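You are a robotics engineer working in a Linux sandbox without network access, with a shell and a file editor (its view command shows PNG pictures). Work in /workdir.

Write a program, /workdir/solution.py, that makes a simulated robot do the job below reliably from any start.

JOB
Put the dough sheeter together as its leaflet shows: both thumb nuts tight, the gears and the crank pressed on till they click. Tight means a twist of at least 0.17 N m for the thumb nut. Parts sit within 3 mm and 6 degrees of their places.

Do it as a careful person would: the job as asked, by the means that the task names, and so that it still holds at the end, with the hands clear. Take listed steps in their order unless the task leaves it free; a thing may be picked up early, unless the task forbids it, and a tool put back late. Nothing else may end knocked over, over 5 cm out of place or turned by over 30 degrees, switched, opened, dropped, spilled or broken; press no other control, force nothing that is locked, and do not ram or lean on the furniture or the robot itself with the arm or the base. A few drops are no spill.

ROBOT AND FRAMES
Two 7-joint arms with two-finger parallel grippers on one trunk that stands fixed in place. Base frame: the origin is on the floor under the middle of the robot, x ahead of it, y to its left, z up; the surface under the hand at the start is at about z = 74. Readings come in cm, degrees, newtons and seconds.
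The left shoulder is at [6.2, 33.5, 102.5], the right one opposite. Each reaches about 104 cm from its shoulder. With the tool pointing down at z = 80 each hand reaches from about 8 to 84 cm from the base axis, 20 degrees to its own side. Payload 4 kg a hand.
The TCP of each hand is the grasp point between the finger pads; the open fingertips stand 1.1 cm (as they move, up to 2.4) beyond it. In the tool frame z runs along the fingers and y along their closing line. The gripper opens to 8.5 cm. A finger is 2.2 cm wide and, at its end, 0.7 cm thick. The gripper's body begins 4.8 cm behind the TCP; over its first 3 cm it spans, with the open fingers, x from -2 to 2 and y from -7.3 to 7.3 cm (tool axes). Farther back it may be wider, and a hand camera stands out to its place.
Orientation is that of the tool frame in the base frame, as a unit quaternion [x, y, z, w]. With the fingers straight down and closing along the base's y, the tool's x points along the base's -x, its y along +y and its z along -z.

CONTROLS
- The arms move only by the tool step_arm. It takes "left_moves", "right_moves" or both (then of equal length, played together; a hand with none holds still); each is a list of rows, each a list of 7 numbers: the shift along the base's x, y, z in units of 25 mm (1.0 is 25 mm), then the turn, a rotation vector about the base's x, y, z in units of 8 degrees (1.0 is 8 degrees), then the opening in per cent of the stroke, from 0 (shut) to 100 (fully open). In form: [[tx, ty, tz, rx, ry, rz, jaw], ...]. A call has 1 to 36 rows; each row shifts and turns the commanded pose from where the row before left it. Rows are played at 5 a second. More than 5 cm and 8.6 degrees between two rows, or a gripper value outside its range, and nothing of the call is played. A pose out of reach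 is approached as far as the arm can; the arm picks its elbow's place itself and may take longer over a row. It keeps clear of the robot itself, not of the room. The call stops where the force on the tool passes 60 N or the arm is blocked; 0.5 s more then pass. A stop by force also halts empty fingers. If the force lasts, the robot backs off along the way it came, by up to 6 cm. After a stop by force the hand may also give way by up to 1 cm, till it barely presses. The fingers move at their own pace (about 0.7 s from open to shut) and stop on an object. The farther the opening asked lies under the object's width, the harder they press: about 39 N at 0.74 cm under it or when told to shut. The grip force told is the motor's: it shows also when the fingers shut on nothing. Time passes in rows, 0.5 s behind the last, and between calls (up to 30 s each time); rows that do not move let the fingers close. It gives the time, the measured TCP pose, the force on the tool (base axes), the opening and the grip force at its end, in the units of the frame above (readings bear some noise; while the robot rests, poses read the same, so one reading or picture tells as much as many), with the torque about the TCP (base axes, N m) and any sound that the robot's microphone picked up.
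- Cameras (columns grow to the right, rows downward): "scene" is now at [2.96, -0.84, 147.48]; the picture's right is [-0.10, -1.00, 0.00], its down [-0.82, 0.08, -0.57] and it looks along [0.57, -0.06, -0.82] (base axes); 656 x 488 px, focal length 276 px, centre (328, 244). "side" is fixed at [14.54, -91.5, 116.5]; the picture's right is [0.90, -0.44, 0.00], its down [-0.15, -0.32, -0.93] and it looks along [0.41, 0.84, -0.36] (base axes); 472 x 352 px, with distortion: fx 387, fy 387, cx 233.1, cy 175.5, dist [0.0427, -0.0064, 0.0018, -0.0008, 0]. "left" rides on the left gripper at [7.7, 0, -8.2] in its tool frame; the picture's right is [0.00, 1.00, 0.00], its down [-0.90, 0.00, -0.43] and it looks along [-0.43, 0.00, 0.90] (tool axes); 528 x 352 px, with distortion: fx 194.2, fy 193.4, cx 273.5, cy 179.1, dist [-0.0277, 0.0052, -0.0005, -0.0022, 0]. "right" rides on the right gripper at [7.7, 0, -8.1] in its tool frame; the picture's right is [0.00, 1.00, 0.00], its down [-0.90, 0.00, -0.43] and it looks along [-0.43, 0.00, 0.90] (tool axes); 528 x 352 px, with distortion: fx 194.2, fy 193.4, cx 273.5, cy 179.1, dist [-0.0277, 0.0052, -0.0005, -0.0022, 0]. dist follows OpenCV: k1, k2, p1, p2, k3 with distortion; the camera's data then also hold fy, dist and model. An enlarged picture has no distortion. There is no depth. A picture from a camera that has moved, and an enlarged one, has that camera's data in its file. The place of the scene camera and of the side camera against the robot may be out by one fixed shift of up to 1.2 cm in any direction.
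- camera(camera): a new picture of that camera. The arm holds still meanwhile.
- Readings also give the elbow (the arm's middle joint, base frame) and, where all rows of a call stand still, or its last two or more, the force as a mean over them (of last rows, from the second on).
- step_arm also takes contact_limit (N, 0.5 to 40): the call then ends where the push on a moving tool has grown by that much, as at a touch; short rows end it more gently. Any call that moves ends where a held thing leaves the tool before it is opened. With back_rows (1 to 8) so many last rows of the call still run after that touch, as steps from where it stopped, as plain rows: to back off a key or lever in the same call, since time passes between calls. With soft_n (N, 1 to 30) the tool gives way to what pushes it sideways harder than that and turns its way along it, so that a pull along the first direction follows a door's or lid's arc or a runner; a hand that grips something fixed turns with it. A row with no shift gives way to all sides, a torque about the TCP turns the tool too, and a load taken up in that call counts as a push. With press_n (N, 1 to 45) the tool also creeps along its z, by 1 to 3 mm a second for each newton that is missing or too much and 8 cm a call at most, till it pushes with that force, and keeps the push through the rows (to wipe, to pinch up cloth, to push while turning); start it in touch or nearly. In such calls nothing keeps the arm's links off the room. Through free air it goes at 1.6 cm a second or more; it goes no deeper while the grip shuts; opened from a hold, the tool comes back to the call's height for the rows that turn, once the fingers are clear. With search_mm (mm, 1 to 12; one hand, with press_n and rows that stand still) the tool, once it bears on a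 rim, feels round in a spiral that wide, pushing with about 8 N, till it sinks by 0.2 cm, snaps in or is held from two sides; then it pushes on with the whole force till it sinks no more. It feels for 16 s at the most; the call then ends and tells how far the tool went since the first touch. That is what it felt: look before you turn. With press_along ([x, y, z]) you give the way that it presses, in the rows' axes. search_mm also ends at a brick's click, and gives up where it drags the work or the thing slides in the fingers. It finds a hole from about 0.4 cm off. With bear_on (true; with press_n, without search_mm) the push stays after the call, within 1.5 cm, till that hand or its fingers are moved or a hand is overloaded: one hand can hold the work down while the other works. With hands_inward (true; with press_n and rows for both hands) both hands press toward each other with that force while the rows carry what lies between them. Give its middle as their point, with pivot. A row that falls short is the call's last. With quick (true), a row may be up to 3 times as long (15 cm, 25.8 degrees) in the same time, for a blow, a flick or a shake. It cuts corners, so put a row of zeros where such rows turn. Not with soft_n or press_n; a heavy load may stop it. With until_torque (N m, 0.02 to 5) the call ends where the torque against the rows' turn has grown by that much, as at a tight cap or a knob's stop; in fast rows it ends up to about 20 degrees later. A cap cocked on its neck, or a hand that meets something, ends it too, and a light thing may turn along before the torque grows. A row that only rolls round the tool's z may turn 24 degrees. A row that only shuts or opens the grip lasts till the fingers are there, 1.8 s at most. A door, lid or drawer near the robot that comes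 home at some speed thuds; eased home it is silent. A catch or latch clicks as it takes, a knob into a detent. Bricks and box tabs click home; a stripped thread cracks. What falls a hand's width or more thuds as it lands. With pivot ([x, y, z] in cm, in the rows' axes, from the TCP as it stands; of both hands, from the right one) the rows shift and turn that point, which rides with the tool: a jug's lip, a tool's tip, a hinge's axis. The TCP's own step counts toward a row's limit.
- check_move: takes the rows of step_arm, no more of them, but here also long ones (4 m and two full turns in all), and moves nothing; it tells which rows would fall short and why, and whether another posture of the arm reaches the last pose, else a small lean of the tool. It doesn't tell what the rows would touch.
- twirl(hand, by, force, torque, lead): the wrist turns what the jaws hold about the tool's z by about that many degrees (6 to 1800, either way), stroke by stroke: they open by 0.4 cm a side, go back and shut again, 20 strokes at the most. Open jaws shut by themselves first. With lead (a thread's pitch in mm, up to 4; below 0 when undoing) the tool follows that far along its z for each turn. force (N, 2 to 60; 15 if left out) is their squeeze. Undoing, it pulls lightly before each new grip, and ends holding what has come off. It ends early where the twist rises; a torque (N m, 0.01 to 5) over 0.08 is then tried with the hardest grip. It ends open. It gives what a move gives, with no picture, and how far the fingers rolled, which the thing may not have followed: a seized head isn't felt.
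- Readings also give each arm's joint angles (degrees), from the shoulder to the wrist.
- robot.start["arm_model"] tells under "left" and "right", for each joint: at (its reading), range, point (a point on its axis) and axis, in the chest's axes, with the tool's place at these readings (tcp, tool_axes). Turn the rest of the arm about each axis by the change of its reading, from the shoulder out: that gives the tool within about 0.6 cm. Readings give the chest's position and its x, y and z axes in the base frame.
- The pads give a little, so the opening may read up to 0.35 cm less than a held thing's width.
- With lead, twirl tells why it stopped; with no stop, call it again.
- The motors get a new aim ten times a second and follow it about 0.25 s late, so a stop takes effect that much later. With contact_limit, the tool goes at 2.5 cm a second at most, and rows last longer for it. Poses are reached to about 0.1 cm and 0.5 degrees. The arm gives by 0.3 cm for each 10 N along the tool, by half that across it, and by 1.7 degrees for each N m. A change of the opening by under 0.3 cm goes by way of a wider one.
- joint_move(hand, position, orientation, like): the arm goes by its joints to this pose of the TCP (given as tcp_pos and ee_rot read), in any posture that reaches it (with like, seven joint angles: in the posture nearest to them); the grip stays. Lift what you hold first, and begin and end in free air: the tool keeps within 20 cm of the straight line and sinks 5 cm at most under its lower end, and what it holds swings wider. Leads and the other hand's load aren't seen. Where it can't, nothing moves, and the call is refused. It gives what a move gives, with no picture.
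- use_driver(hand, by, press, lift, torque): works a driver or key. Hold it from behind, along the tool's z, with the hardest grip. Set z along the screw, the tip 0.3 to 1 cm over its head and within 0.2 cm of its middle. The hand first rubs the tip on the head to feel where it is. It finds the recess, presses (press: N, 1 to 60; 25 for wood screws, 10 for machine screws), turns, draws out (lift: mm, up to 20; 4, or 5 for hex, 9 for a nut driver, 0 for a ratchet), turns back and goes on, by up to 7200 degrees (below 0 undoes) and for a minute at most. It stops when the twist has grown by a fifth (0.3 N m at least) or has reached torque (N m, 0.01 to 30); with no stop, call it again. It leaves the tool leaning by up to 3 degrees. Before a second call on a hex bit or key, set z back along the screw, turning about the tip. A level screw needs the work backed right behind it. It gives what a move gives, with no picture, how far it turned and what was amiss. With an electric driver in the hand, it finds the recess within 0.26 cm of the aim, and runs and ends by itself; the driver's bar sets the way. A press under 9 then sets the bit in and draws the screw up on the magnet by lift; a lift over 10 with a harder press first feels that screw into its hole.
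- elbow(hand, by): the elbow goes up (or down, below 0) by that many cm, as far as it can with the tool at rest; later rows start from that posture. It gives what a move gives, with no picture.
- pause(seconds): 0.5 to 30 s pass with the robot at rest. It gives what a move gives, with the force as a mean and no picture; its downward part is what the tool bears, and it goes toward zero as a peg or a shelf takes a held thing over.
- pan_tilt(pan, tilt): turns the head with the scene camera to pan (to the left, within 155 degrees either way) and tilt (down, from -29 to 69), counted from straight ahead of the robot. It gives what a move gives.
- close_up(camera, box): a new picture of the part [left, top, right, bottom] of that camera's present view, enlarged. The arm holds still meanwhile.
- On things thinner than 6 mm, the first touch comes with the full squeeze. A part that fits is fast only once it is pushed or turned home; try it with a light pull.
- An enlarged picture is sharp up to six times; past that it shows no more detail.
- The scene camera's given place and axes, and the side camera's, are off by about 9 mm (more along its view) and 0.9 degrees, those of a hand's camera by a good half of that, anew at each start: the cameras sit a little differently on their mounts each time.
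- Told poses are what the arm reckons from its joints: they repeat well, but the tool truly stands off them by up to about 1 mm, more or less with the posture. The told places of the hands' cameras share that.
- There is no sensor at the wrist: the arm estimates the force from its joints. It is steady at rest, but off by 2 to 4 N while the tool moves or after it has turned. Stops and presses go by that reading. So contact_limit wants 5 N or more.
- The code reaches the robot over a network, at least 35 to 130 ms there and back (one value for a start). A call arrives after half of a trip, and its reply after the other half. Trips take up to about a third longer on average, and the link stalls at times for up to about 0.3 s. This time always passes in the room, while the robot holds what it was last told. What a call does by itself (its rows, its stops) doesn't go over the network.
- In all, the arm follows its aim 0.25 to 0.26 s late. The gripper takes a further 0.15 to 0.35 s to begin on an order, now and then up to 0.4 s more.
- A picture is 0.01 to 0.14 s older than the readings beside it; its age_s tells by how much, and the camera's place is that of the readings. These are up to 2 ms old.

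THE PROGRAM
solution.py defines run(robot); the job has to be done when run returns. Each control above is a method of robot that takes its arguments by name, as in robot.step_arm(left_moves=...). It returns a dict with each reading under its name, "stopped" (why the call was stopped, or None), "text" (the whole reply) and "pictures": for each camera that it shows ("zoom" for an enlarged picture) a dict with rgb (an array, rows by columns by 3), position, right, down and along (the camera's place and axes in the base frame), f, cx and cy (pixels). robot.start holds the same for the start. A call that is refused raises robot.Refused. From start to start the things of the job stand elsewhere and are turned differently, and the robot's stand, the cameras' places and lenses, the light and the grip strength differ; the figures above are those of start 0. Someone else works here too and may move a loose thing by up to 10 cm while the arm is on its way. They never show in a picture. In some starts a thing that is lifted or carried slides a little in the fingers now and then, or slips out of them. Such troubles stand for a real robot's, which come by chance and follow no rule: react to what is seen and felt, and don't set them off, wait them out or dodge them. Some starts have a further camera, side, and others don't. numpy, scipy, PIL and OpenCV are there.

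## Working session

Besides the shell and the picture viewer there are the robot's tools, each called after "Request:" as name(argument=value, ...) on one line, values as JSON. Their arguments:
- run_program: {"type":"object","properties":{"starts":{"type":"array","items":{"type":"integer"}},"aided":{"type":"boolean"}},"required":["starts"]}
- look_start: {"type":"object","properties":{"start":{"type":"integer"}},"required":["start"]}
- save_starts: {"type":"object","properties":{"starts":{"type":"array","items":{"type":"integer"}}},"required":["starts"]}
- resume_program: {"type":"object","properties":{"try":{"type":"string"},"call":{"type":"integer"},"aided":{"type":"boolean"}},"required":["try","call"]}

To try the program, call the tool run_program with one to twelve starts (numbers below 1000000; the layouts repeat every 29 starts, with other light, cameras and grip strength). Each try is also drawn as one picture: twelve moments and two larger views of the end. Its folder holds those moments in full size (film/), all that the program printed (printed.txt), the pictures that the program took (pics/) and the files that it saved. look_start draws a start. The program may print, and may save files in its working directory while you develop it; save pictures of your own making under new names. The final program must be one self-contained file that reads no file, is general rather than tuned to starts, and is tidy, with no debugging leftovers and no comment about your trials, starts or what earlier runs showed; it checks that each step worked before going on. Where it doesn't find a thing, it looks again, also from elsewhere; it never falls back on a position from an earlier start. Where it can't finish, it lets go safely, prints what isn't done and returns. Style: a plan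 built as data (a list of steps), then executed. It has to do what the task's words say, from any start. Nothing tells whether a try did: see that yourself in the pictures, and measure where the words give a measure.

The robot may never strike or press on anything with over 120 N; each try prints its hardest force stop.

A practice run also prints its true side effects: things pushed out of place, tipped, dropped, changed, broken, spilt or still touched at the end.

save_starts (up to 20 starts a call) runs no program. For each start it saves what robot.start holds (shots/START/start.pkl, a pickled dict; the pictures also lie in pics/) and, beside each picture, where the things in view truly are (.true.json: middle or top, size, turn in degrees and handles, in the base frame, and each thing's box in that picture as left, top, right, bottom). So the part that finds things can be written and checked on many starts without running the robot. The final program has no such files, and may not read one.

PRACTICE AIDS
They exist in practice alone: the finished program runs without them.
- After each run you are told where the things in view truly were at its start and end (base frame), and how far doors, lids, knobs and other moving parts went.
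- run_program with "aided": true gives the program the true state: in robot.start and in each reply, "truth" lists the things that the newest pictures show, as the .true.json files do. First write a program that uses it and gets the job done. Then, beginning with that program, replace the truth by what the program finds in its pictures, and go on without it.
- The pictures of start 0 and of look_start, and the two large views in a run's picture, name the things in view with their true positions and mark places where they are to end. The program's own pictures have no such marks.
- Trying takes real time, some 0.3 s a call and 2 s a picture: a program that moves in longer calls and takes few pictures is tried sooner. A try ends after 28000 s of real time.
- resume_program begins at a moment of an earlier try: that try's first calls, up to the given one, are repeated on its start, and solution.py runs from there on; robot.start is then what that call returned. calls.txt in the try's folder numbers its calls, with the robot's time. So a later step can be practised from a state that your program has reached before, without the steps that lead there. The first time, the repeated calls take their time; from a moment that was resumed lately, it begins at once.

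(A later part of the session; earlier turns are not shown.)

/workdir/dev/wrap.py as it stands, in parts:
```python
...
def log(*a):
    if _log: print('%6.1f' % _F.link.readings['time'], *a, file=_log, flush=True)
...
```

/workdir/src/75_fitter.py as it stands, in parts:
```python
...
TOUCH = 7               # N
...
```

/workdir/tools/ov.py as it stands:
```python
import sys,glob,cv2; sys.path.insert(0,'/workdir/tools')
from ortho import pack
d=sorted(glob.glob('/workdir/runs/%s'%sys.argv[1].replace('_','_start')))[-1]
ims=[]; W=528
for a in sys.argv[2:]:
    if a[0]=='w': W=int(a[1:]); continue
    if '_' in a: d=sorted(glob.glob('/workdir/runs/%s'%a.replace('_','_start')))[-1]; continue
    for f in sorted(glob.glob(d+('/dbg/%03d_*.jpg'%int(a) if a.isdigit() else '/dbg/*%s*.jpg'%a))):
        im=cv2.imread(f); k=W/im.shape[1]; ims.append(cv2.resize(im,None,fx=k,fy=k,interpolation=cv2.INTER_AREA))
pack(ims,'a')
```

```bash
cd /workdir; grep -v "found\|track_frame\|find_frame\| study " runs/020_start9/log.txt | sed 's/the force on the tool changed by as much as was asked/TOUCH/; s/stopped in row//; s/ [0-9.]*s$//; s/  */ /g; s/ tilt [0-9]*//' | awk '/STEP 3 /{p=1} p' | cut -c1-200 | head -150
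```

```text
 138.7 STEP 3 call 57 real 191 cpu 52: lay the steel roller in the lower slots
 138.7 route steel roller left cost 4.9 w 4.0 tilts [0, 10] open [5.5, 4.7] 
 149.0 #19 settle steel roller 0.51/64 d[-0. 0.01 -0.02 -0.35 -0.08 -0.03] [47.54 20.56 76.51] yaw 0.3 up [-0. -0. 1.] low 0.51 ERR [0.04 0.06 0.01]
 149.0 route steel roller left cost 4.5 w 4.0 tilts [0, 10] open [5.5, 4.7] 
 160.3 #20 settle steel roller 0.43/61 d[-0.05 -0.05 0.03 -0.02 -0.04 -0.04] [47.48 20.51 76.54] yaw 0.3 up [ 0. -0. 1.] low 0.53 ERR [-0.02 0.01 0.04]
 169.9 pick steel roller True w 3.96
 174.0 #21 track_hold steel roller 0.52/46 d[ 0.01 0. 0.09 0.03 4.08 -0.07] ERR [-0.03 -0.05 0.08]
 180.4 #23 track_hold steel roller 0.59/40 d[-0.17 -0. -0.04 -0.26 4.64 -0.08] ERR [ 0.04 -0.02 0.05]
 185.7 c74 step_arm left {'contact_limit': 7} [43.84, 1.88, 82.64] F [-0.5, 0.8, -0.6] T [-0.44, 0.13, 0.04] w 3.92 14 (left hand): TOUCH 
 185.7 feel_home tool-goal in frame [ 0.03 -0.01 -0. ] rot [-0.18 0.03 0.11]
 188.9 #26 seat_miss steel roller 0.49/51 d[-0.06 -0.05 0.02 0.18 -0.5 -0.07] [0.02 0.58] ERR [ 0.01 -0.01 -0. ]
 188.9 STEP 4 call 77 real 244 cpu 64: slide a bearing block in at the gear end
 188.9 route bearing block left cost 2.1 w 2.0 tilts [0, 0] open [3.5, 3.5] 
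 188.9 route bearing block left cost 2.1 w 2.0 tilts [0, 0] open [3.5, 3.5] 
 188.9 route bearing block left cost 2.1 w 2.0 tilts [0, 0] open [3.5, 3.5] 
 195.2 #28 settle bearing block 0.61/38 d[-0.01 0.02 0.03 0.24 0.03 0.03] [ 28.48 -11.61 75.83] yaw 145.5 up [-0. -0. 1.] low -0.01 ERR [-0.02 -0.01 0.03]
 195.2 route bearing block left cost 2.1 w 2.0 tilts [0, 0] open [3.5, 3.5] 
 202.1 #29 settle bearing block 0.68/33 d[ 0. -0.02 -0. 0.03 -0.02 -0.01] [ 28.49 -11.59 75.83] yaw 145.5 up [ 0. -0. 1.] low -0.01 ERR [-0.01 0.01 0.03]
 211.4 pick bearing block True w 2.02
 217.1 #30 track_hold bearing block 0.62/30 d[-0.03 0.01 0.03 0.14 -0.35 -0.1 ] ERR [-0.02 -0. 0.03]
 221.2 #32 track_hold bearing block 0.66/29 d[-0. -0. 0. -0.1 0.15 -0.11] ERR [-0.03 0.03 -0. ]
 228.8 feel_home tool-goal in frame [-0. -0.04 0.01] rot [-0.26 0.08 0.2 ]
 232.0 #35 seat_miss bearing block 0.62/15 d[ 0.03 0.03 -0.04 0.12 -0.06 -0.23] [0.03 0.02] ERR [ 0.03 -0.01 0.03]
 232.0 STEP 5 call 97 real 293 cpu 68: slide a bearing block in at the plain end
 232.0 route bearing block left cost 2.1 w 2.0 tilts [0, 0] open [3.5, 3.5] 
 237.2 #37 settle bearing block 0.65/27 d[ 0. 0.01 0.04 0.22 -0.05 0.01] [ 25.62 -23.76 75.83] yaw 97.9 up [ 0. -0. 1.] low -0.00 ERR [ 0.02 -0.06 0.03]
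 237.2 route bearing block left cost 2.1 w 2.0 tilts [0, 0] open [3.5, 3.5] 
 244.9 #38 settle bearing block 0.58/33 d[ 0. 0.02 -0.01 0.05 0.03 -0.04] [ 25.6 -23.76 75.83] yaw 97.9 up [-0. 0. 1.] low -0.01 ERR [ 0. -0.06 0.03]
 254.0 pick bearing block True w 2.02
 256.6 c109 joint_move left {} [41.46, -5.82, 99.71] F [2.4, 2.7, -1.0] T [-0.42, 0.18, 0.03] w 0.0 stopped (left hand): the held thing left the tool thud, thud 
 256.6 Setback (slide a bearing block in at the plain end): the bearing block slipped out of the fingers
 259.6 route bearing block left cost 2.1 w 2.0 tilts [0, 0] open [3.5, 3.5] 
 263.7 #41 settle bearing block 0.58/35 d[ 0. 0.06 0.13 0.24 -0.01 0. ] [ 31.53 -19.31 75.83] yaw -86.1 up [ 0. -0. 1.] low -0.01 ERR [ 0.03 -0.01 0.03]
 263.7 route bearing block left cost 2.1 w 2.0 tilts [0, 0] open [3.5, 3.5] 
 268.6 #42 settle bearing block 0.64/33 d[-0.02 -0.01 -0. 0.03 -0.02 -0.06] [ 31.52 -19.29 75.83] yaw -86.2 up [ 0. -0. 1.] low -0.01 ERR [0.02 0.01 0.03]
 277.1 c124 step_arm left {} [31.54, -19.41, 88.23] F [0.3, -0.3, 2.0] T [-0.11, -0.17, -0.12] w 0.0 8 (left hand): the held thing left the tool 
 277.1 pick bearing block None w 0.00
 277.1 Setback (slide a bearing block in at the plain end): the bearing block slipped out of the fingers
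 289.5 route bearing block left cost 2.1 w 2.0 tilts [0, 0] open [3.5, 3.5] 
 301.3 #46 settle bearing block 0.62/38 d[-0.01 -0.02 0.04 -0.17 -0.01 -0.06] [ 31.44 -19.24 75.83] yaw 94.2 up [-0. 0. 1.] low -0.01 ERR [-0.06 -0.04 0.03]
 301.3 route bearing block left cost 2.1 w 2.0 tilts [0, 0] open [3.5, 3.5] 
 309.3 #47 settle bearing block 0.63/33 d[-0.03 -0.01 -0. -0.01 0.01 -0.13] [ 31.45 -19.27 75.83] yaw 94.0 up [-0. 0. 1.] low -0.01 ERR [-0.05 -0.07 0.03]
 318.3 pick bearing block True w 2.02
 321.7 #48 track_hold bearing block 0.58/30 d[-0.02 0.01 -0. -0.02 -0.66 -0.17] ERR [-0.05 0.02 0.01]
 325.8 #50 track_hold bearing block 0.66/29 d[ 0.01 -0.01 -0.01 -0.03 0.3 -0.04] ERR [-0.02 -0.02 0. ]
 333.7 c160 step_arm left {'contact_limit': 7} [45.74, 13.64, 86.0] F [0.3, -0.4, 0.0] T [-0.08, 0.17, 0.02] w 2.02 27 (left hand): TOUCH 
 333.7 feel_home tool-goal in frame [ 0.03 -0.04 0.05] rot [0.03 0.27 0.23]
 336.9 #53 seat_miss bearing block 0.67/15 d[ 0. 0.03 -0.03 -0.16 -0.19 -0.22] [0.01 0.08] ERR [-0.03 -0.06 0.02]
 336.9 STEP 6 call 163 real 402 cpu 84: lay the blue roller on the blocks
 336.9 route blue roller left cost 0.3 w 4.0 tilts [0, 0] open [5.5, 5.5] 
 341.6 #55 settle blue roller 0.57/53 d[ 0. 0. 0.02 0.01 0.26 -0. ] [44.69 27.47 76.5 ] yaw -179.8 up [ 0. -0. 1.] low 0.49 ERR [-1.61 -0.03 0. ]
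 341.6 route blue roller left cost 0.3 w 4.0 tilts [0, 0] open [5.5, 5.5] 
 346.4 #56 settle blue roller 0.57/52 d[-0.02 -0. 0.05 -0.01 -0.13 -0.04] [44.71 27.48 76.55] yaw -179.8 up [ 0. -0. 1.] low 0.52 ERR [-1.59 -0.02 0.05]
 356.2 pick blue roller True w 3.96
 362.5 #57 track_hold blue roller 0.66/42 d[ 0.06 0. 0.15 0.09 -0.38 -0.08] ERR [-0.27 -1.58 0.04]
 367.4 #59 track_hold blue roller 0.57/42 d[ 0.01 0.01 0.03 0.03 -0.08 -0.11] ERR [-0.18 -1.56 0.07]
 373.7 c180 step_arm left {'contact_limit': 7} [44.24, 3.99, 86.47] F [-0.4, 0.8, -2.9] T [-0.15, -0.04, -0.16] w 3.96 19 (left hand): TOUCH 
 373.7 feel_home tool-goal in frame [-0.03 0.03 -0.03] rot [ 0.09 -0.26 0.07]
 376.9 #62 seat_miss blue roller 0.61/50 d[ 0.06 -0.01 -0.02 -0.07 -0.62 0.14] [0.02 0.93] ERR [-0.18 -1.63 -0.02]
 376.9 STEP 7 call 183 real 433 cpu 87: set a feed shelf on the pins of the studs' side
 376.9 route feed shelf left cost 3.4 w 0.2 tilts [0, 1] open [1.7, 1.7] 
 376.9 route feed shelf left cost 3.7 w 0.2 tilts [15, 15] open [1.7, 1.7] 
 376.9 route feed shelf left cost 3.4 w 0.2 tilts [0, 1] open [1.7, 1.7] 
 384.8 #64 settle feed shelf 0.80/81 d[-0. 0. -0.01 0. -0.14 -0. ] [ 42.46 -26.91 75.02] yaw 166.3 up [-0. -0. 1.] low 0.01 ERR [ 0.06 -0.01 0.02]
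 384.8 route feed shelf left cost 2.9 w 0.2 tilts [0, 0] open [0.9, 1.7] 
 395.4 #65 settle feed shelf 0.64/95 d[ 0.03 -0.04 -0.02 0.08 0.26 -0.07] [ 42.44 -26.86 75. ] yaw 166.2 up [-0.01 0. 1. ] low -0.05 ERR [ 0.04 0.04 -0. ]
 404.5 pick feed shelf True w 0.25
 408.9 #66 track_hold feed shelf 0.59/74 d[-0.03 0. 0.01 -0.25 0.3 -0.11] ERR [ 0.04 -0.07 0.01]
 414.6 #68 track_hold feed shelf 0.59/75 d[ 0.03 0. -0. -0.06 -0.67 -0.04] ERR [-0.02 -0.02 0.03]
 419.1 c200 step_arm left {'contact_limit': 7} [49.38, -5.06, 85.5] F [-0.8, 0.5, -0.9] T [-0.16, -0.13, 0.09] w 0.25 9 (left hand): TOUCH 
 419.1 feel_home tool-goal in frame [0.02 0.06 0.03] rot [-0.19 -0.1 0.1 ]
 422.2 #71 seat_miss feed shelf 0.60/95 d[-0.01 0.01 0.03 0.89 0.39 0.03] [0.04 0.36] ERR [-0.01 -0.01 0.01]
 422.2 STEP 8 call 203 real 473 cpu 93: set a feed shelf on the pins of the other side
 422.2 route feed shelf left cost 3.6 w 0.2 tilts [15, 14] open [1.7, 1.7] 
 429.2 #73 settle feed shelf 0.79/81 d[ 0. -0. -0.02 0.01 -0.01 -0. ] [ 34.95 -40.74 75.03] yaw -25.7 up [-0. -0. 1.] low 0.03 ERR [ 0.05 -0.04 0.03]
 429.2 route feed shelf left cost 3.6 w 0.2 tilts [15, 15] open [1.7, 1.7] 
 437.6 #74 settle feed shelf 0.75/81 d[ 0.01 0.03 -0.05 0. -0.29 -0.08] [ 34.96 -40.72 74.99] yaw -25.8 up [ 0. -0. 1.] low -0.05 ERR [ 0.06 -0.02 -0.01]
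 446.0 c214 step_arm left {} [28.31, -36.28, 86.15] F [-1.0, -0.3, 1.7] T [-0.09, -0.26, -0.07] w 0.0 8 (left hand): the held thing left the tool 
 446.0 pick feed shelf None w 0.00
 446.0 Setback (set a feed shelf on the pins of the other side): the feed shelf slipped out of the fingers
 449.8 route feed shelf left cost 3.6 w 0.2 tilts [15, 15] open [1.7, 1.7] 
 452.6 #77 settle feed shelf 0.79/81 d[-0. 0. -0.02 -0.01 0.03 -0. ] [ 34.99 -40.68 75.02] yaw 154.4 up [0. 0. 1.] low 0.02 ERR [-0.01 0.02 0.02]
 452.6 route feed shelf left cost 3.6 w 0.2 tilts [15, 15] open [1.7, 1.7] 
 459.3 #78 settle feed shelf 0.75/81 d[-0.03 -0.08 -0.02 0.03 0.34 -0.05] [ 35.05 -40.62 75. ] yaw 154.4 up [-0.01 0. 1. ] low -0.04 ERR [0.05 0.08 0. ]
 468.7 pick feed shelf True w 0.25
 474.8 #79 track_hold feed shelf 0.65/83 d[ 0.02 -0. 0.13 -0.18 -0.57 0.09] ERR [ 0.02 -0.05 -0.07]
 480.8 #81 track_hold feed shelf 0.75/83 d[ 0.01 0.01 -0.02 -0.01 0.12 -0.12] ERR [-0.04 -0.02 -0.08]
 485.4 c235 step_arm left {'contact_limit': 7} [35.85, -2.91, 85.81] F [0.5, 1.6, 1.1] T [-0.18, 0.07, 0.0] w 0.25 9 (left hand): TOUCH 
 485.4 feel_home tool-goal in frame [ 0.07 0.02 -0.13] rot [ 0.09 0.02 -0.05]
 488.6 #84 seat_miss feed shelf 0.65/80 d[-0.09 -0.05 0.16 -0.01 0.15 0.23] [0.02 0.28] ERR [-0.06 -0.03 0.04]
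 488.6 STEP 9 call 238 real 531 cpu 101: set a bearing cap on the gear end
 488.6 route bearing cap left cost 3.4 w 7.2 tilts [0, 0] open [8.5, 8.5] 
 488.6 route bearing cap left cost 2.2 w 2.0 tilts [0, 1] open [3.5, 3.5] 
 488.6 route bearing cap left cost 2.2 w 2.0 tilts [0, 1] open [3.5, 3.5] 
 494.1 #86 settle bearing cap 0.63/38 d[-0.02 0.01 -0.03 0.17 0.24 -0.06] [26.38 6.29 76.23] yaw 24.9 up [ 0. -0. 1.] low 0.00 ERR [-0.02 -0.01 0.03]
 494.1 route bearing cap left cost 2.6 w 2.0 tilts [0, 0] open [3.5, 3.5] 
 502.0 #87 settle bearing cap 0.80/27 d[-0.01 0.02 0. 0.01 0.1 0.03] [26.36 6.3 76.23] yaw 24.9 up [ 0. -0. 1.] low 0.01 ERR [-0.04 0. 0.03]
 511.3 pick bearing cap True w 2.02
 514.6 #88 track_hold bearing cap 0.69/20 d[-0.01 0.01 0.02 -0.09 -0.48 -0.11] ERR [-0.05 0.04 -0.04]
 517.8 #90 track_hold bearing cap 0.72/21 d[ 0.01 -0.01 -0.01 -0.04 -0.05 -0.15] ERR [-0.02 0.02 -0.03]
 523.7 c255 step_arm left {'contact_limit': 7} [42.6, -5.69, 91.58] F [0.9, 0.1, 1.7] T [-0.08, 0.09, -0.01] w 2.02 17 (left hand): TOUCH 
 523.7 feel_home tool-goal in frame [ 0. -0.02 -0.01] rot [-0.01 -0.04 0.26]
 526.7 #93 seat_miss bearing cap 0.68/24 d[ 0. 0.04 -0.01 0.02 0.02 -0.11] [0.01 0.25] ERR [ 0.03 0. -0.01]
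 526.7 STEP 10 call 258 real 565 cpu 106: set a bearing cap on the plain end
 526.7 route bearing cap left cost 3.4 w 7.2 tilts [0, 0] open [8.5, 8.5] 
 531.3 #95 settle bearing cap 0.63/34 d[ 0.01 -0.01 0.04 0.12 -0.02 -0.03] [28.2 -3.71 76.21] yaw 15.0 up [-0. -0. 1.] low -0.01 ERR [-0. -0.01 0.01]
 531.3 route bearing cap left cost 3.4 w 7.2 tilts [0, 0] open [8.5, 8.5] 
 538.1 #96 settle bearing cap 0.73/37 d[ 0.01 -0.01 0.03 -0.01 -0.13 -0.09] [28.2 -3.72 76.24] yaw 14.9 up [ 0. -0. 1.] low 0.02 ERR [ 0. -0.02 0.04]
 547.4 c269 step_arm left {} [28.21, -3.78, 93.5] F [-0.5, 0.3, 0.1] T [-0.16, -0.06, 0.13] w 0.0 11 (left hand): the held thing left the tool 
 547.4 pick bearing cap None w 0.00
 547.4 Setback (set a bearing cap on the plain end): the bearing cap slipped out of the fingers
 551.1 route bearing cap left cost 1.0 w 2.0 tilts [15, 15] open [3.5, 3.5] 
 553.8 #99 settle bearing cap 0.61/36 d[-0.03 0.01 -0.04 0.14 0.26 -0.04] [28.82 -6.13 76.23] yaw 15.2 up [ 0. -0. 1.] low 0.01 ERR [ 0.02 -0.03 0.03]
 553.8 route bearing cap left cost 1.0 w 2.0 tilts [15, 15] open [3.5, 3.5] 
 562.2 #100 settle bearing cap 0.81/25 d[-0.03 0.06 -0.01 0. 0.13 0.06] [28.79 -6.08 76.21] yaw 15.3 up [ 0. -0. 1.] low -0.01 ERR [-0.01 0.02 0.01]
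 571.3 pick bearing cap True w 2.02
 573.8 #101 track_hold bearing cap 0.61/14 d[-0.15 0. 0.45 -0.27 7.71 -0.38] ERR [ 0.02 0.06 -0.45]
 578.4 #103 track_hold bearing cap 0.52/13 d[ 0.01 0.01 -0. -0.02 -1.73 -0.05] ERR [-0.02 0. -0.4 ]
 583.4 c291 step_arm left {'contact_limit': 7} [46.57, 13.53, 92.77] F [-1.8, 1.0, -1.1] T [-0.16, -0.18, 0.07] w 2.02 14 (left hand): TOUCH 
 591.1 c292 step_arm left {'press_n': 9, 'search_mm': 3} [46.49, 13.57, 92.75] F [-0.3, 1.8, -1.1] T [-0.26, -0.12, 0.09] w 2.02 3 (left hand): it sank and bears again, or is held from two sides 
 591.1 time: 591.1
left_tcp_pos: [46.49, 13.57, 92.75]
left_ee_rot: [0.983, -0.079, -0.166, -0.013]
left_wrist_force: [-0.3, 1.8, -1.1]
left_mean force: [-1.69, 0.97, 6.99]
left_torque: [-0.26, -0.12, 0.09]
left_grip_width: 2.02
left_gripper_force: 40.5
left_joint angles: [22.3, 38.7, -0.4, 76.4, -4.2, 83.6, -12.3]
left_elbow: [30.5, 23.51, 135.29]
right_tcp_pos: [29.99, -59.98, 105.0]
right_ee_rot: [0.707, -0.707, 0.001, -0.001]
right_wrist_force: [0.0, -1.7, -0.8]
right_mean force: [0.24, -1.83, -0.13]
right_torque: [0.09, -0.24, 0.22]
right_grip_width: 8.53
right_gripper_force: 0.0
right_joint angles: [-47.2, 7.8, 1.8, 97.4, -0.4, 74.7, -41.0]
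right_elbow: [9.52, -37.61, 144.2]
left joints allow a turn about the tool's z of: [240.0, -210.0]
the left tool went since the first touch: [-0.08, 0.05, -0.02]
chest position: [-0.01, -0.0, 102.49]
chest axes: [[1.0, 0.0, 0.0], [0.0, 1.0, 0.0], [0.0, 0.0, 1.0]]
head pan, tilt: [-0.1, 60.0]
 3 (left hand): it sank and bears again, or is held from two sides; the commanded pose is now the measured one
 592.3 c293 step_arm left {'contact_limit': 7} [46.5, 13.56, 92.7] F [0.3, -0.7, -0.1] T [0.1, -0.04, -0.04] w 2.02 3 (left hand): TOUCH 
 601.2 c294 step_arm left {'press_n': 9, 'search_mm': 3} [46.42, 13.52, 91.2] F [0.1, -0.4, 1.2] T [0.0, 0.13, 0.07] w 2.02 3 (left hand): it sank and bears again, or is held from two sides 
 601.2 time: 601.2
left_tcp_pos: [46.42, 13.52, 91.2]
left_ee_rot: [0.985, -0.082, -0.152, -0.012]
```

```bash
cd /workdir && cat > tools/l <<'E'
#!/bin/bash
# l RUN_START FROMSTEP TOSTEP [exclude-regex]
d=/workdir/runs/${1/_/_start}
grep -E '^ *[0-9]+\.[0-9] ' $d/log.txt | awk "/STEP $2 /{p=1} /STEP $(($3+1)) /{p=0} p" | grep -vE "time: |${4:-found|track_frame|find_frame| study | route }" | sed 's/the force on the tool changed by as much as was asked/TOUCH/; s/stopped in row//; s/ [0-9.]*s$//; s/  */ /g; s/ tilt [0-9]*$//; s/step_arm //; s/ (\(left\|right\) hand)//; s/up \[ *-*0\. -*0\. 1\. *\] //; s/\[ /[/g; s/\([^0-9]\)0\./\1./g' | cut -c1-220 | uniq
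E
chmod +x tools/l; tools/l 020_9 10 16 | tail -n +16 | head -90
```

```text
 602.0 feel_home tool-goal in frame [.06 -.2 -.31] rot [3.53 -.16 .01]
 605.4 #106 seat_miss bearing cap .69/20 d[-.01 -.11 .36 -3.65 .06 -.2 ] [.06 .2 ] ERR [-.02 .01 .01]
 605.4 STEP 11 call 298 real 647 cpu 114: lay the tie bar over the studs
 611.1 #108 settle tie bar .72/86 d[-. .01 -.03 .69 .18 . ] [37.42 34.09 75.13] yaw 8.2 low -.01 ERR [.02 -.01 .03]
 616.2 #109 settle tie bar .75/69 d[.02 .02 -.02 .52 .03 .03] [37.44 34.1 75.11] yaw 8.3 low -.02 ERR [.04 -. .01]
 625.2 pick tie bar True w 1.80
 629.5 #110 track_hold tie bar .66/49 d[.03 . . -.27 -.52 -.17] ERR [-. -. .]
 632.0 #112 track_hold tie bar .63/49 d[-. -.01 -. -.28 .03 .01] ERR [.03 -.02 .02]
 637.6 c315 left {'contact_limit': 7} [46.87, 3.5, 92.7] F [-.4, -1.1, .7] T [.39, -.07, -.11] w 1.8 15: TOUCH 
 637.6 feel_home tool-goal in frame [.07 .02 .04] rot [.01 .31 .19]
 640.6 #115 seat_miss tie bar .74/64 d[.02 .04 -.06 .35 .47 .17] [.04 .53] ERR [-.06 . -.04]
 640.6 STEP 12 call 318 real 678 cpu 117: put a thumb nut on the gear end's stud
 645.2 #117 settle thumb nut .75/10 d[. . -.14 . -. -. ] [45.27 -18.25 74.97] yaw 180.0 low .01 ERR [.07 .05 .07]
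 651.7 #118 settle thumb nut .83/11 d[.03 .04 -.01 -. . .32] [45.23 -18.29 74.96] yaw -179.7 low -.00 ERR [.03 .01 .06]
 660.9 pick thumb nut True w 2.30
 663.1 #119 track_hold thumb nut .74/8 d[-.03 .01 .02 -. .4 -. ] ERR [-.02 .02 -.06]
 665.5 #121 track_hold thumb nut .85/8 d[-.01 . . -.06 .07 . ] ERR [-.06 -.03 -.09]
 669.3 c335 left {'contact_limit': 7} [45.37, -6.17, 94.81] F [-.1, .0, 1.4] T [.01, .0, -.09] w 2.3 8: TOUCH 
 675.8 c336 left {'press_n': 9, 'search_mm': 3} [45.39, -6.19, 94.06] F [-.5, .5, 1.7] T [-.05, .15, -.08] w 2.23 3: it sank and bears again, or is held from two sides 
 676.8 feel_home tool-goal in frame [-.02 .03 -.01] rot [-.19 .06 .56]
 680.2 #124 seat_miss thumb nut .71/11 d[.07 .01 -.01 -.01 .2 -.6 ] [.07 .09] ERR [-.05 -. -.1 ]
 680.2 STEP 13 call 340 real 724 cpu 120: screw the gear end's thumb nut tight
 702.1 c346 left {'until_torque': .14} [45.26, -6.08, 93.37] F [-3.0, 3.1, -1.2] T [-.23, -.28, .05] w 2.41 27: the torque grew by the amount asked 
 772.2 c350 twirl left {'by': 1500} [45.33, -6.08, 93.12] F [2.9, -2.9, 2.7] T [.48, .33, .16] w 3.49 1030.0
 840.3 c351 twirl left {'by': 1500} [45.29, -6.13, 93.12] F [-.3, -.8, .7] T [.21, -.04, -.02] w 3.46 465.0
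 841.3 Setback (screw the gear end's thumb nut tight): the nut did not come tight: None
 867.7 c357 left {'until_torque': .14} [45.22, -6.22, 93.43] F [-2.0, -2.1, .8] T [.02, -.13, .05] w 2.23 
 870.7 c358 left {'until_torque': .14} [45.15, -6.06, 93.41] F [-.7, -.9, .8] T [.48, .37, .03] w 2.23 
 887.5 c363 left {'until_torque': .14} [45.24, -6.08, 93.52] F [-2.8, 3.7, -.9] T [-.42, -.29, -.03] w 2.2 26: the torque grew by the amount asked 
 905.0 c367 twirl left {'by': 1500} [45.32, -6.2, 93.5] F [-1.5, .7, .1] T [-.11, -.21, .04] w 3.56 the twist at the wrist rose to the torque asked for 11.0
 905.9 #126 seat_miss thumb nut .71/11 d[-.01 -.02 -.72 -.01 .11 -.06] [.02 .07] ERR [.01 -.04 -.02]
 905.9 STEP 14 call 369 real 1025 cpu 121: put a thumb nut on the plain end's stud
 913.5 #128 settle thumb nut .81/10 d[. . -.14 . -. -. ] [36.07 -14.35 74.97] yaw 180.0 low .01 ERR [-.03 -.05 .07]
 919.2 #129 settle thumb nut .80/11 d[-.03 -.01 -.01 . -. .66] [36.1 -14.34 74.96] yaw -179.4 low -.00 ERR [. -.04 .06]
 928.3 pick thumb nut True w 2.41
 930.5 #130 track_hold thumb nut .72/9 d[-.12 .01 .05 -. .33 .06] ERR [-.05 .06 -.06]
 932.8 #132 track_hold thumb nut .74/9 d[.02 -. -.01 -.02 -.02 . ] ERR [-. .03 -. ]
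 936.9 c386 left {'contact_limit': 7} [48.47, 13.25, 94.17] F [.0, .3, 1.3] T [-.12, -.1, -.03] w 2.41 10: TOUCH 
 936.9 feel_home tool-goal in frame [-.02 -.03 -.01] rot [-.23 -.1 -.18]
 940.1 #135 seat_miss thumb nut .67/11 d[-.06 -. -.01 -.17 .08 .17] [.03 .08] ERR [.04 .04 -.04]
 940.1 STEP 15 call 389 real 1058 cpu 124: screw the plain end's thumb nut tight
 963.4 c395 left {'until_torque': .14} [48.45, 13.26, 93.42] F [-2.1, 3.5, -.6] T [-.3, -.02, .01] w 2.23 
 967.2 c396 left {'until_torque': .14} [48.47, 13.23, 93.4] F [1.8, -2.6, 2.2] T [.46, .05, -.05] w 2.23 
 984.1 c401 left {'until_torque': .14} [48.46, 13.29, 93.56] F [-3.2, 3.6, -1.6] T [.03, -.15, -.12] w 2.2 
 987.1 c402 left {'until_torque': .14} [48.48, 13.26, 93.54] F [1.7, -1.1, .9] T [.34, .2, .01] w 2.2 10: the torque grew by the amount asked 
1059.7 c406 twirl left {'by': 1500} [48.39, 13.22, 93.2] F [2.4, -1.7, 1.3] T [.14, .26, -.02] w 3.56 1030.0
1113.9 c407 twirl left {'by': 1500} [48.43, 13.2, 93.13] F [.4, -.5, .5] T [.01, .06, .03] w 3.64 the twist at the wrist rose to the torque asked for 531.0
1114.9 #137 seat_miss thumb nut .68/11 d[.03 -.02 -.68 .05 . -.04] [.01 .02] ERR [.04 .04 .08]
1114.9 STEP 16 call 409 real 1286 cpu 125: press the brass gear on the steel roller
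1121.2 #139 settle brass gear .57/44 d[.02 -.01 .03 -.46 -.77 -. ] [56.69 -17.58 76.53] yaw 90.4 low .31 ERR [.09 .02 .03]
1133.9 #140 settle brass gear .62/43 d[.03 -.03 .02 .25 .02 .4 ] [56.72 -17.55 76.55] yaw 90.8 low .33 ERR [.12 .05 .05]
1143.5 pick brass gear True w 4.25
1143.5 END call 426
1158.2 c429 left {'contact_limit': 7} [28.34, -10.65, 77.6] F [.8, -.7, -.3] T [.15, .04, .0] w 4.25 16: TOUCH 
1161.4 set_down [29.42 -12.45 85.34]
1168.8 FAILED step 16 sim 1169 real 1332 cpu 129
```

```bash
cd /workdir && tools/l 020_4 16 17 | head -32; tools/l 020_7 8 8 | head -8;  python3 tools/ov.py 020_9 55 56 21 23 101 103 020_3 $(grep -E "settle|study" runs/020_start3/log.txt | grep -v scraper| sed 's/.*#\([0-9]*\) .*/\1/' | sed -n '1p;9p;10p;11p;12p;14p')
```

```text
1000.7 STEP 16 call 327 real 1193 cpu 103: press the brass gear on the steel roller
1011.2 #123 settle brass gear .54/43 d[. -. -.05 -.65 -.14 -.04] [61.55 -17.62 76.53] yaw 90.1 low .31 ERR [-.05 -.02 .03]
1020.2 #124 settle brass gear .61/44 d[-.02 .01 .03 .39 .05 -.62] [61.54 -17.64 76.56] yaw 89.5 up [-. .01 1. ] low .34 ERR [-.06 -.04 .06]
1030.0 pick brass gear True w 4.25
1032.7 #125 track_hold brass gear .51/35 d[.03 -.02 -. -.85 .21 .01] ERR [-.13 -.12 .06]
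1040.9 #127 track_hold brass gear .59/34 d[.02 -.01 -.02 -.26 -.24 -.19] ERR [-.19 -.09 .09]
1046.8 c343 right {'contact_limit': 7} [55.12, -9.94, 82.5] F [-.6, -1.7, .4] T [.13, -.02, -.18] w 4.25 18: TOUCH snap 
1046.8 feel_home tool-goal in frame [-.05 -.02 .01] rot [-.06 -.28 -.14]
1049.8 #130 seat_miss brass gear .43/45 d[.03 -.03 -.01 -.09 -.12 -.32] [.03 .39] ERR [-.18 -.15 -.02]
1049.8 STEP 17 call 346 real 1242 cpu 111: press the black gear on the blue roller
1057.3 #132 settle black gear .49/44 d[.03 -.03 -.18 -1.16 -1.11 -.11] [61.53 -22.49 76.54] yaw 89.8 low .32 ERR [-.07 -.09 .04]
1064.6 #133 settle black gear .47/43 d[.06 -.01 .02 .2 .02 -.16] [61.54 -22.43 76.56] yaw 89.7 up [-. .01 1. ] low .33 ERR [-.06 -.03 .06]
1074.5 pick black gear True w 4.19
1076.4 #134 track_hold black gear .46/34 d[-.06 -.01 -. -.74 -.11 .23] ERR [-.04 .01 .04]
1082.8 #136 track_hold black gear .46/34 d[.01 -.01 -.02 -.25 .2 -.03] ERR [-.12 -.06 .04]
1105.7 c365 right {'press_n': 9, 'search_mm': 3} [56.08, -9.67, 87.24] F [-5.6, -8.1, .0] T [-.17, .09, .21] w 4.19 
1124.8 c368 right {'press_n': 9, 'search_mm': 3} [56.42, -9.72, 87.0] F [2.9, -8.7, 2.7] T [.14, .28, .04] w 4.19 
1135.1 c371 right {'press_n': 9, 'search_mm': 3} [56.59, -9.69, 87.65] F [-5.4, -7.1, 3.1] T [-.29, -.25, -.08] w 4.19 
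1154.0 c374 right {'press_n': 9, 'search_mm': 3} [56.92, -9.73, 87.41] F [3.0, -5.2, .2] T [-.2, .23, .34] w 4.19 
1154.0 feel_home tool-goal in frame [-.44 .87 .58] rot [2.53 -.2 -.2 ]
1154.0 Setback (press the black gear on the blue roller): the black gear stopped -.4 cm short of its seat
1157.2 #138 track_hold black gear .46/33 d[.01 -.01 -.02 -.7 .73 .29] ERR [-.02 .05 .06]
1163.5 #140 track_hold black gear .48/33 d[.02 -.01 -.03 -.14 .14 -.04] ERR [-.09 -.03 .07]
1186.0 c383 right {'press_n': 9, 'search_mm': 3} [56.15, -9.64, 86.71] F [3.4, -7.5, 3.5] T [-.02, .11, .09] w 4.19 
1204.9 c386 right {'press_n': 9, 'search_mm': 3} [55.6, -9.55, 86.94] F [-1.3, -7.9, -.6] T [-.13, -.53, -.09] w 4.19 
1224.0 c389 right {'press_n': 9, 'search_mm': 3} [55.89, -9.56, 86.99] F [5.1, -8.7, -4.1] T [.03, .38, .18] w 4.19 
1243.1 c392 right {'press_n': 9, 'search_mm': 3} [55.86, -9.55, 86.71] F [1.0, -7.4, 1.4] T [-.16, -.02, -.04] w 4.19 
1243.1 feel_home tool-goal in frame [-.42 -.2 -.12] rot [7.35 -.48 -.31]
1243.1 Setback (press the black gear on the blue roller): the black gear stopped -.4 cm short of its seat
1246.3 #142 track_hold black gear .49/33 d[.04 -.01 -.02 -.57 -.29 .25] ERR [-.02 .03 .12]
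1252.8 #144 track_hold black gear .47/33 d[.02 -.01 -.03 -.13 .01 -.09] ERR [-.12 -.03 .02]
1275.3 c401 right {'press_n': 9, 'search_mm': 3} [55.97, -9.55, 87.12] F [-4.3, -5.5, 1.5] T [-.49, .05, .19] w 4.19 
 369.5 STEP 8 call 165 real 420 cpu 79: set a feed shelf on the pins of the other side
 376.3 #64 settle feed shelf .78/81 d[-. . -.01 -.04 -.05 . ] [51.24 -17.78 75.01] yaw 82.1 low .01 ERR [.04 .02 .01]
 384.8 #65 settle feed shelf .57/95 d[.03 .05 -.11 .3 -.22 -.07] [51.2 -17.75 74.9 ] yaw 82.0 up [. .01 1. ] low -.14 ERR [. .05 -.1 ]
 394.3 pick feed shelf True w .23
 404.1 #66 track_hold feed shelf .65/47 d[1.07 -.05 .07 -1.1 -27.86 -.68] ERR [-.37 .08 .86]
 404.1 set_down [44.34 .93 97.74]
 404.1 Setback (set a feed shelf on the pins of the other side): there is no place to set the feed shelf down
 404.1 set_down [44.34 .93 97.74]
```

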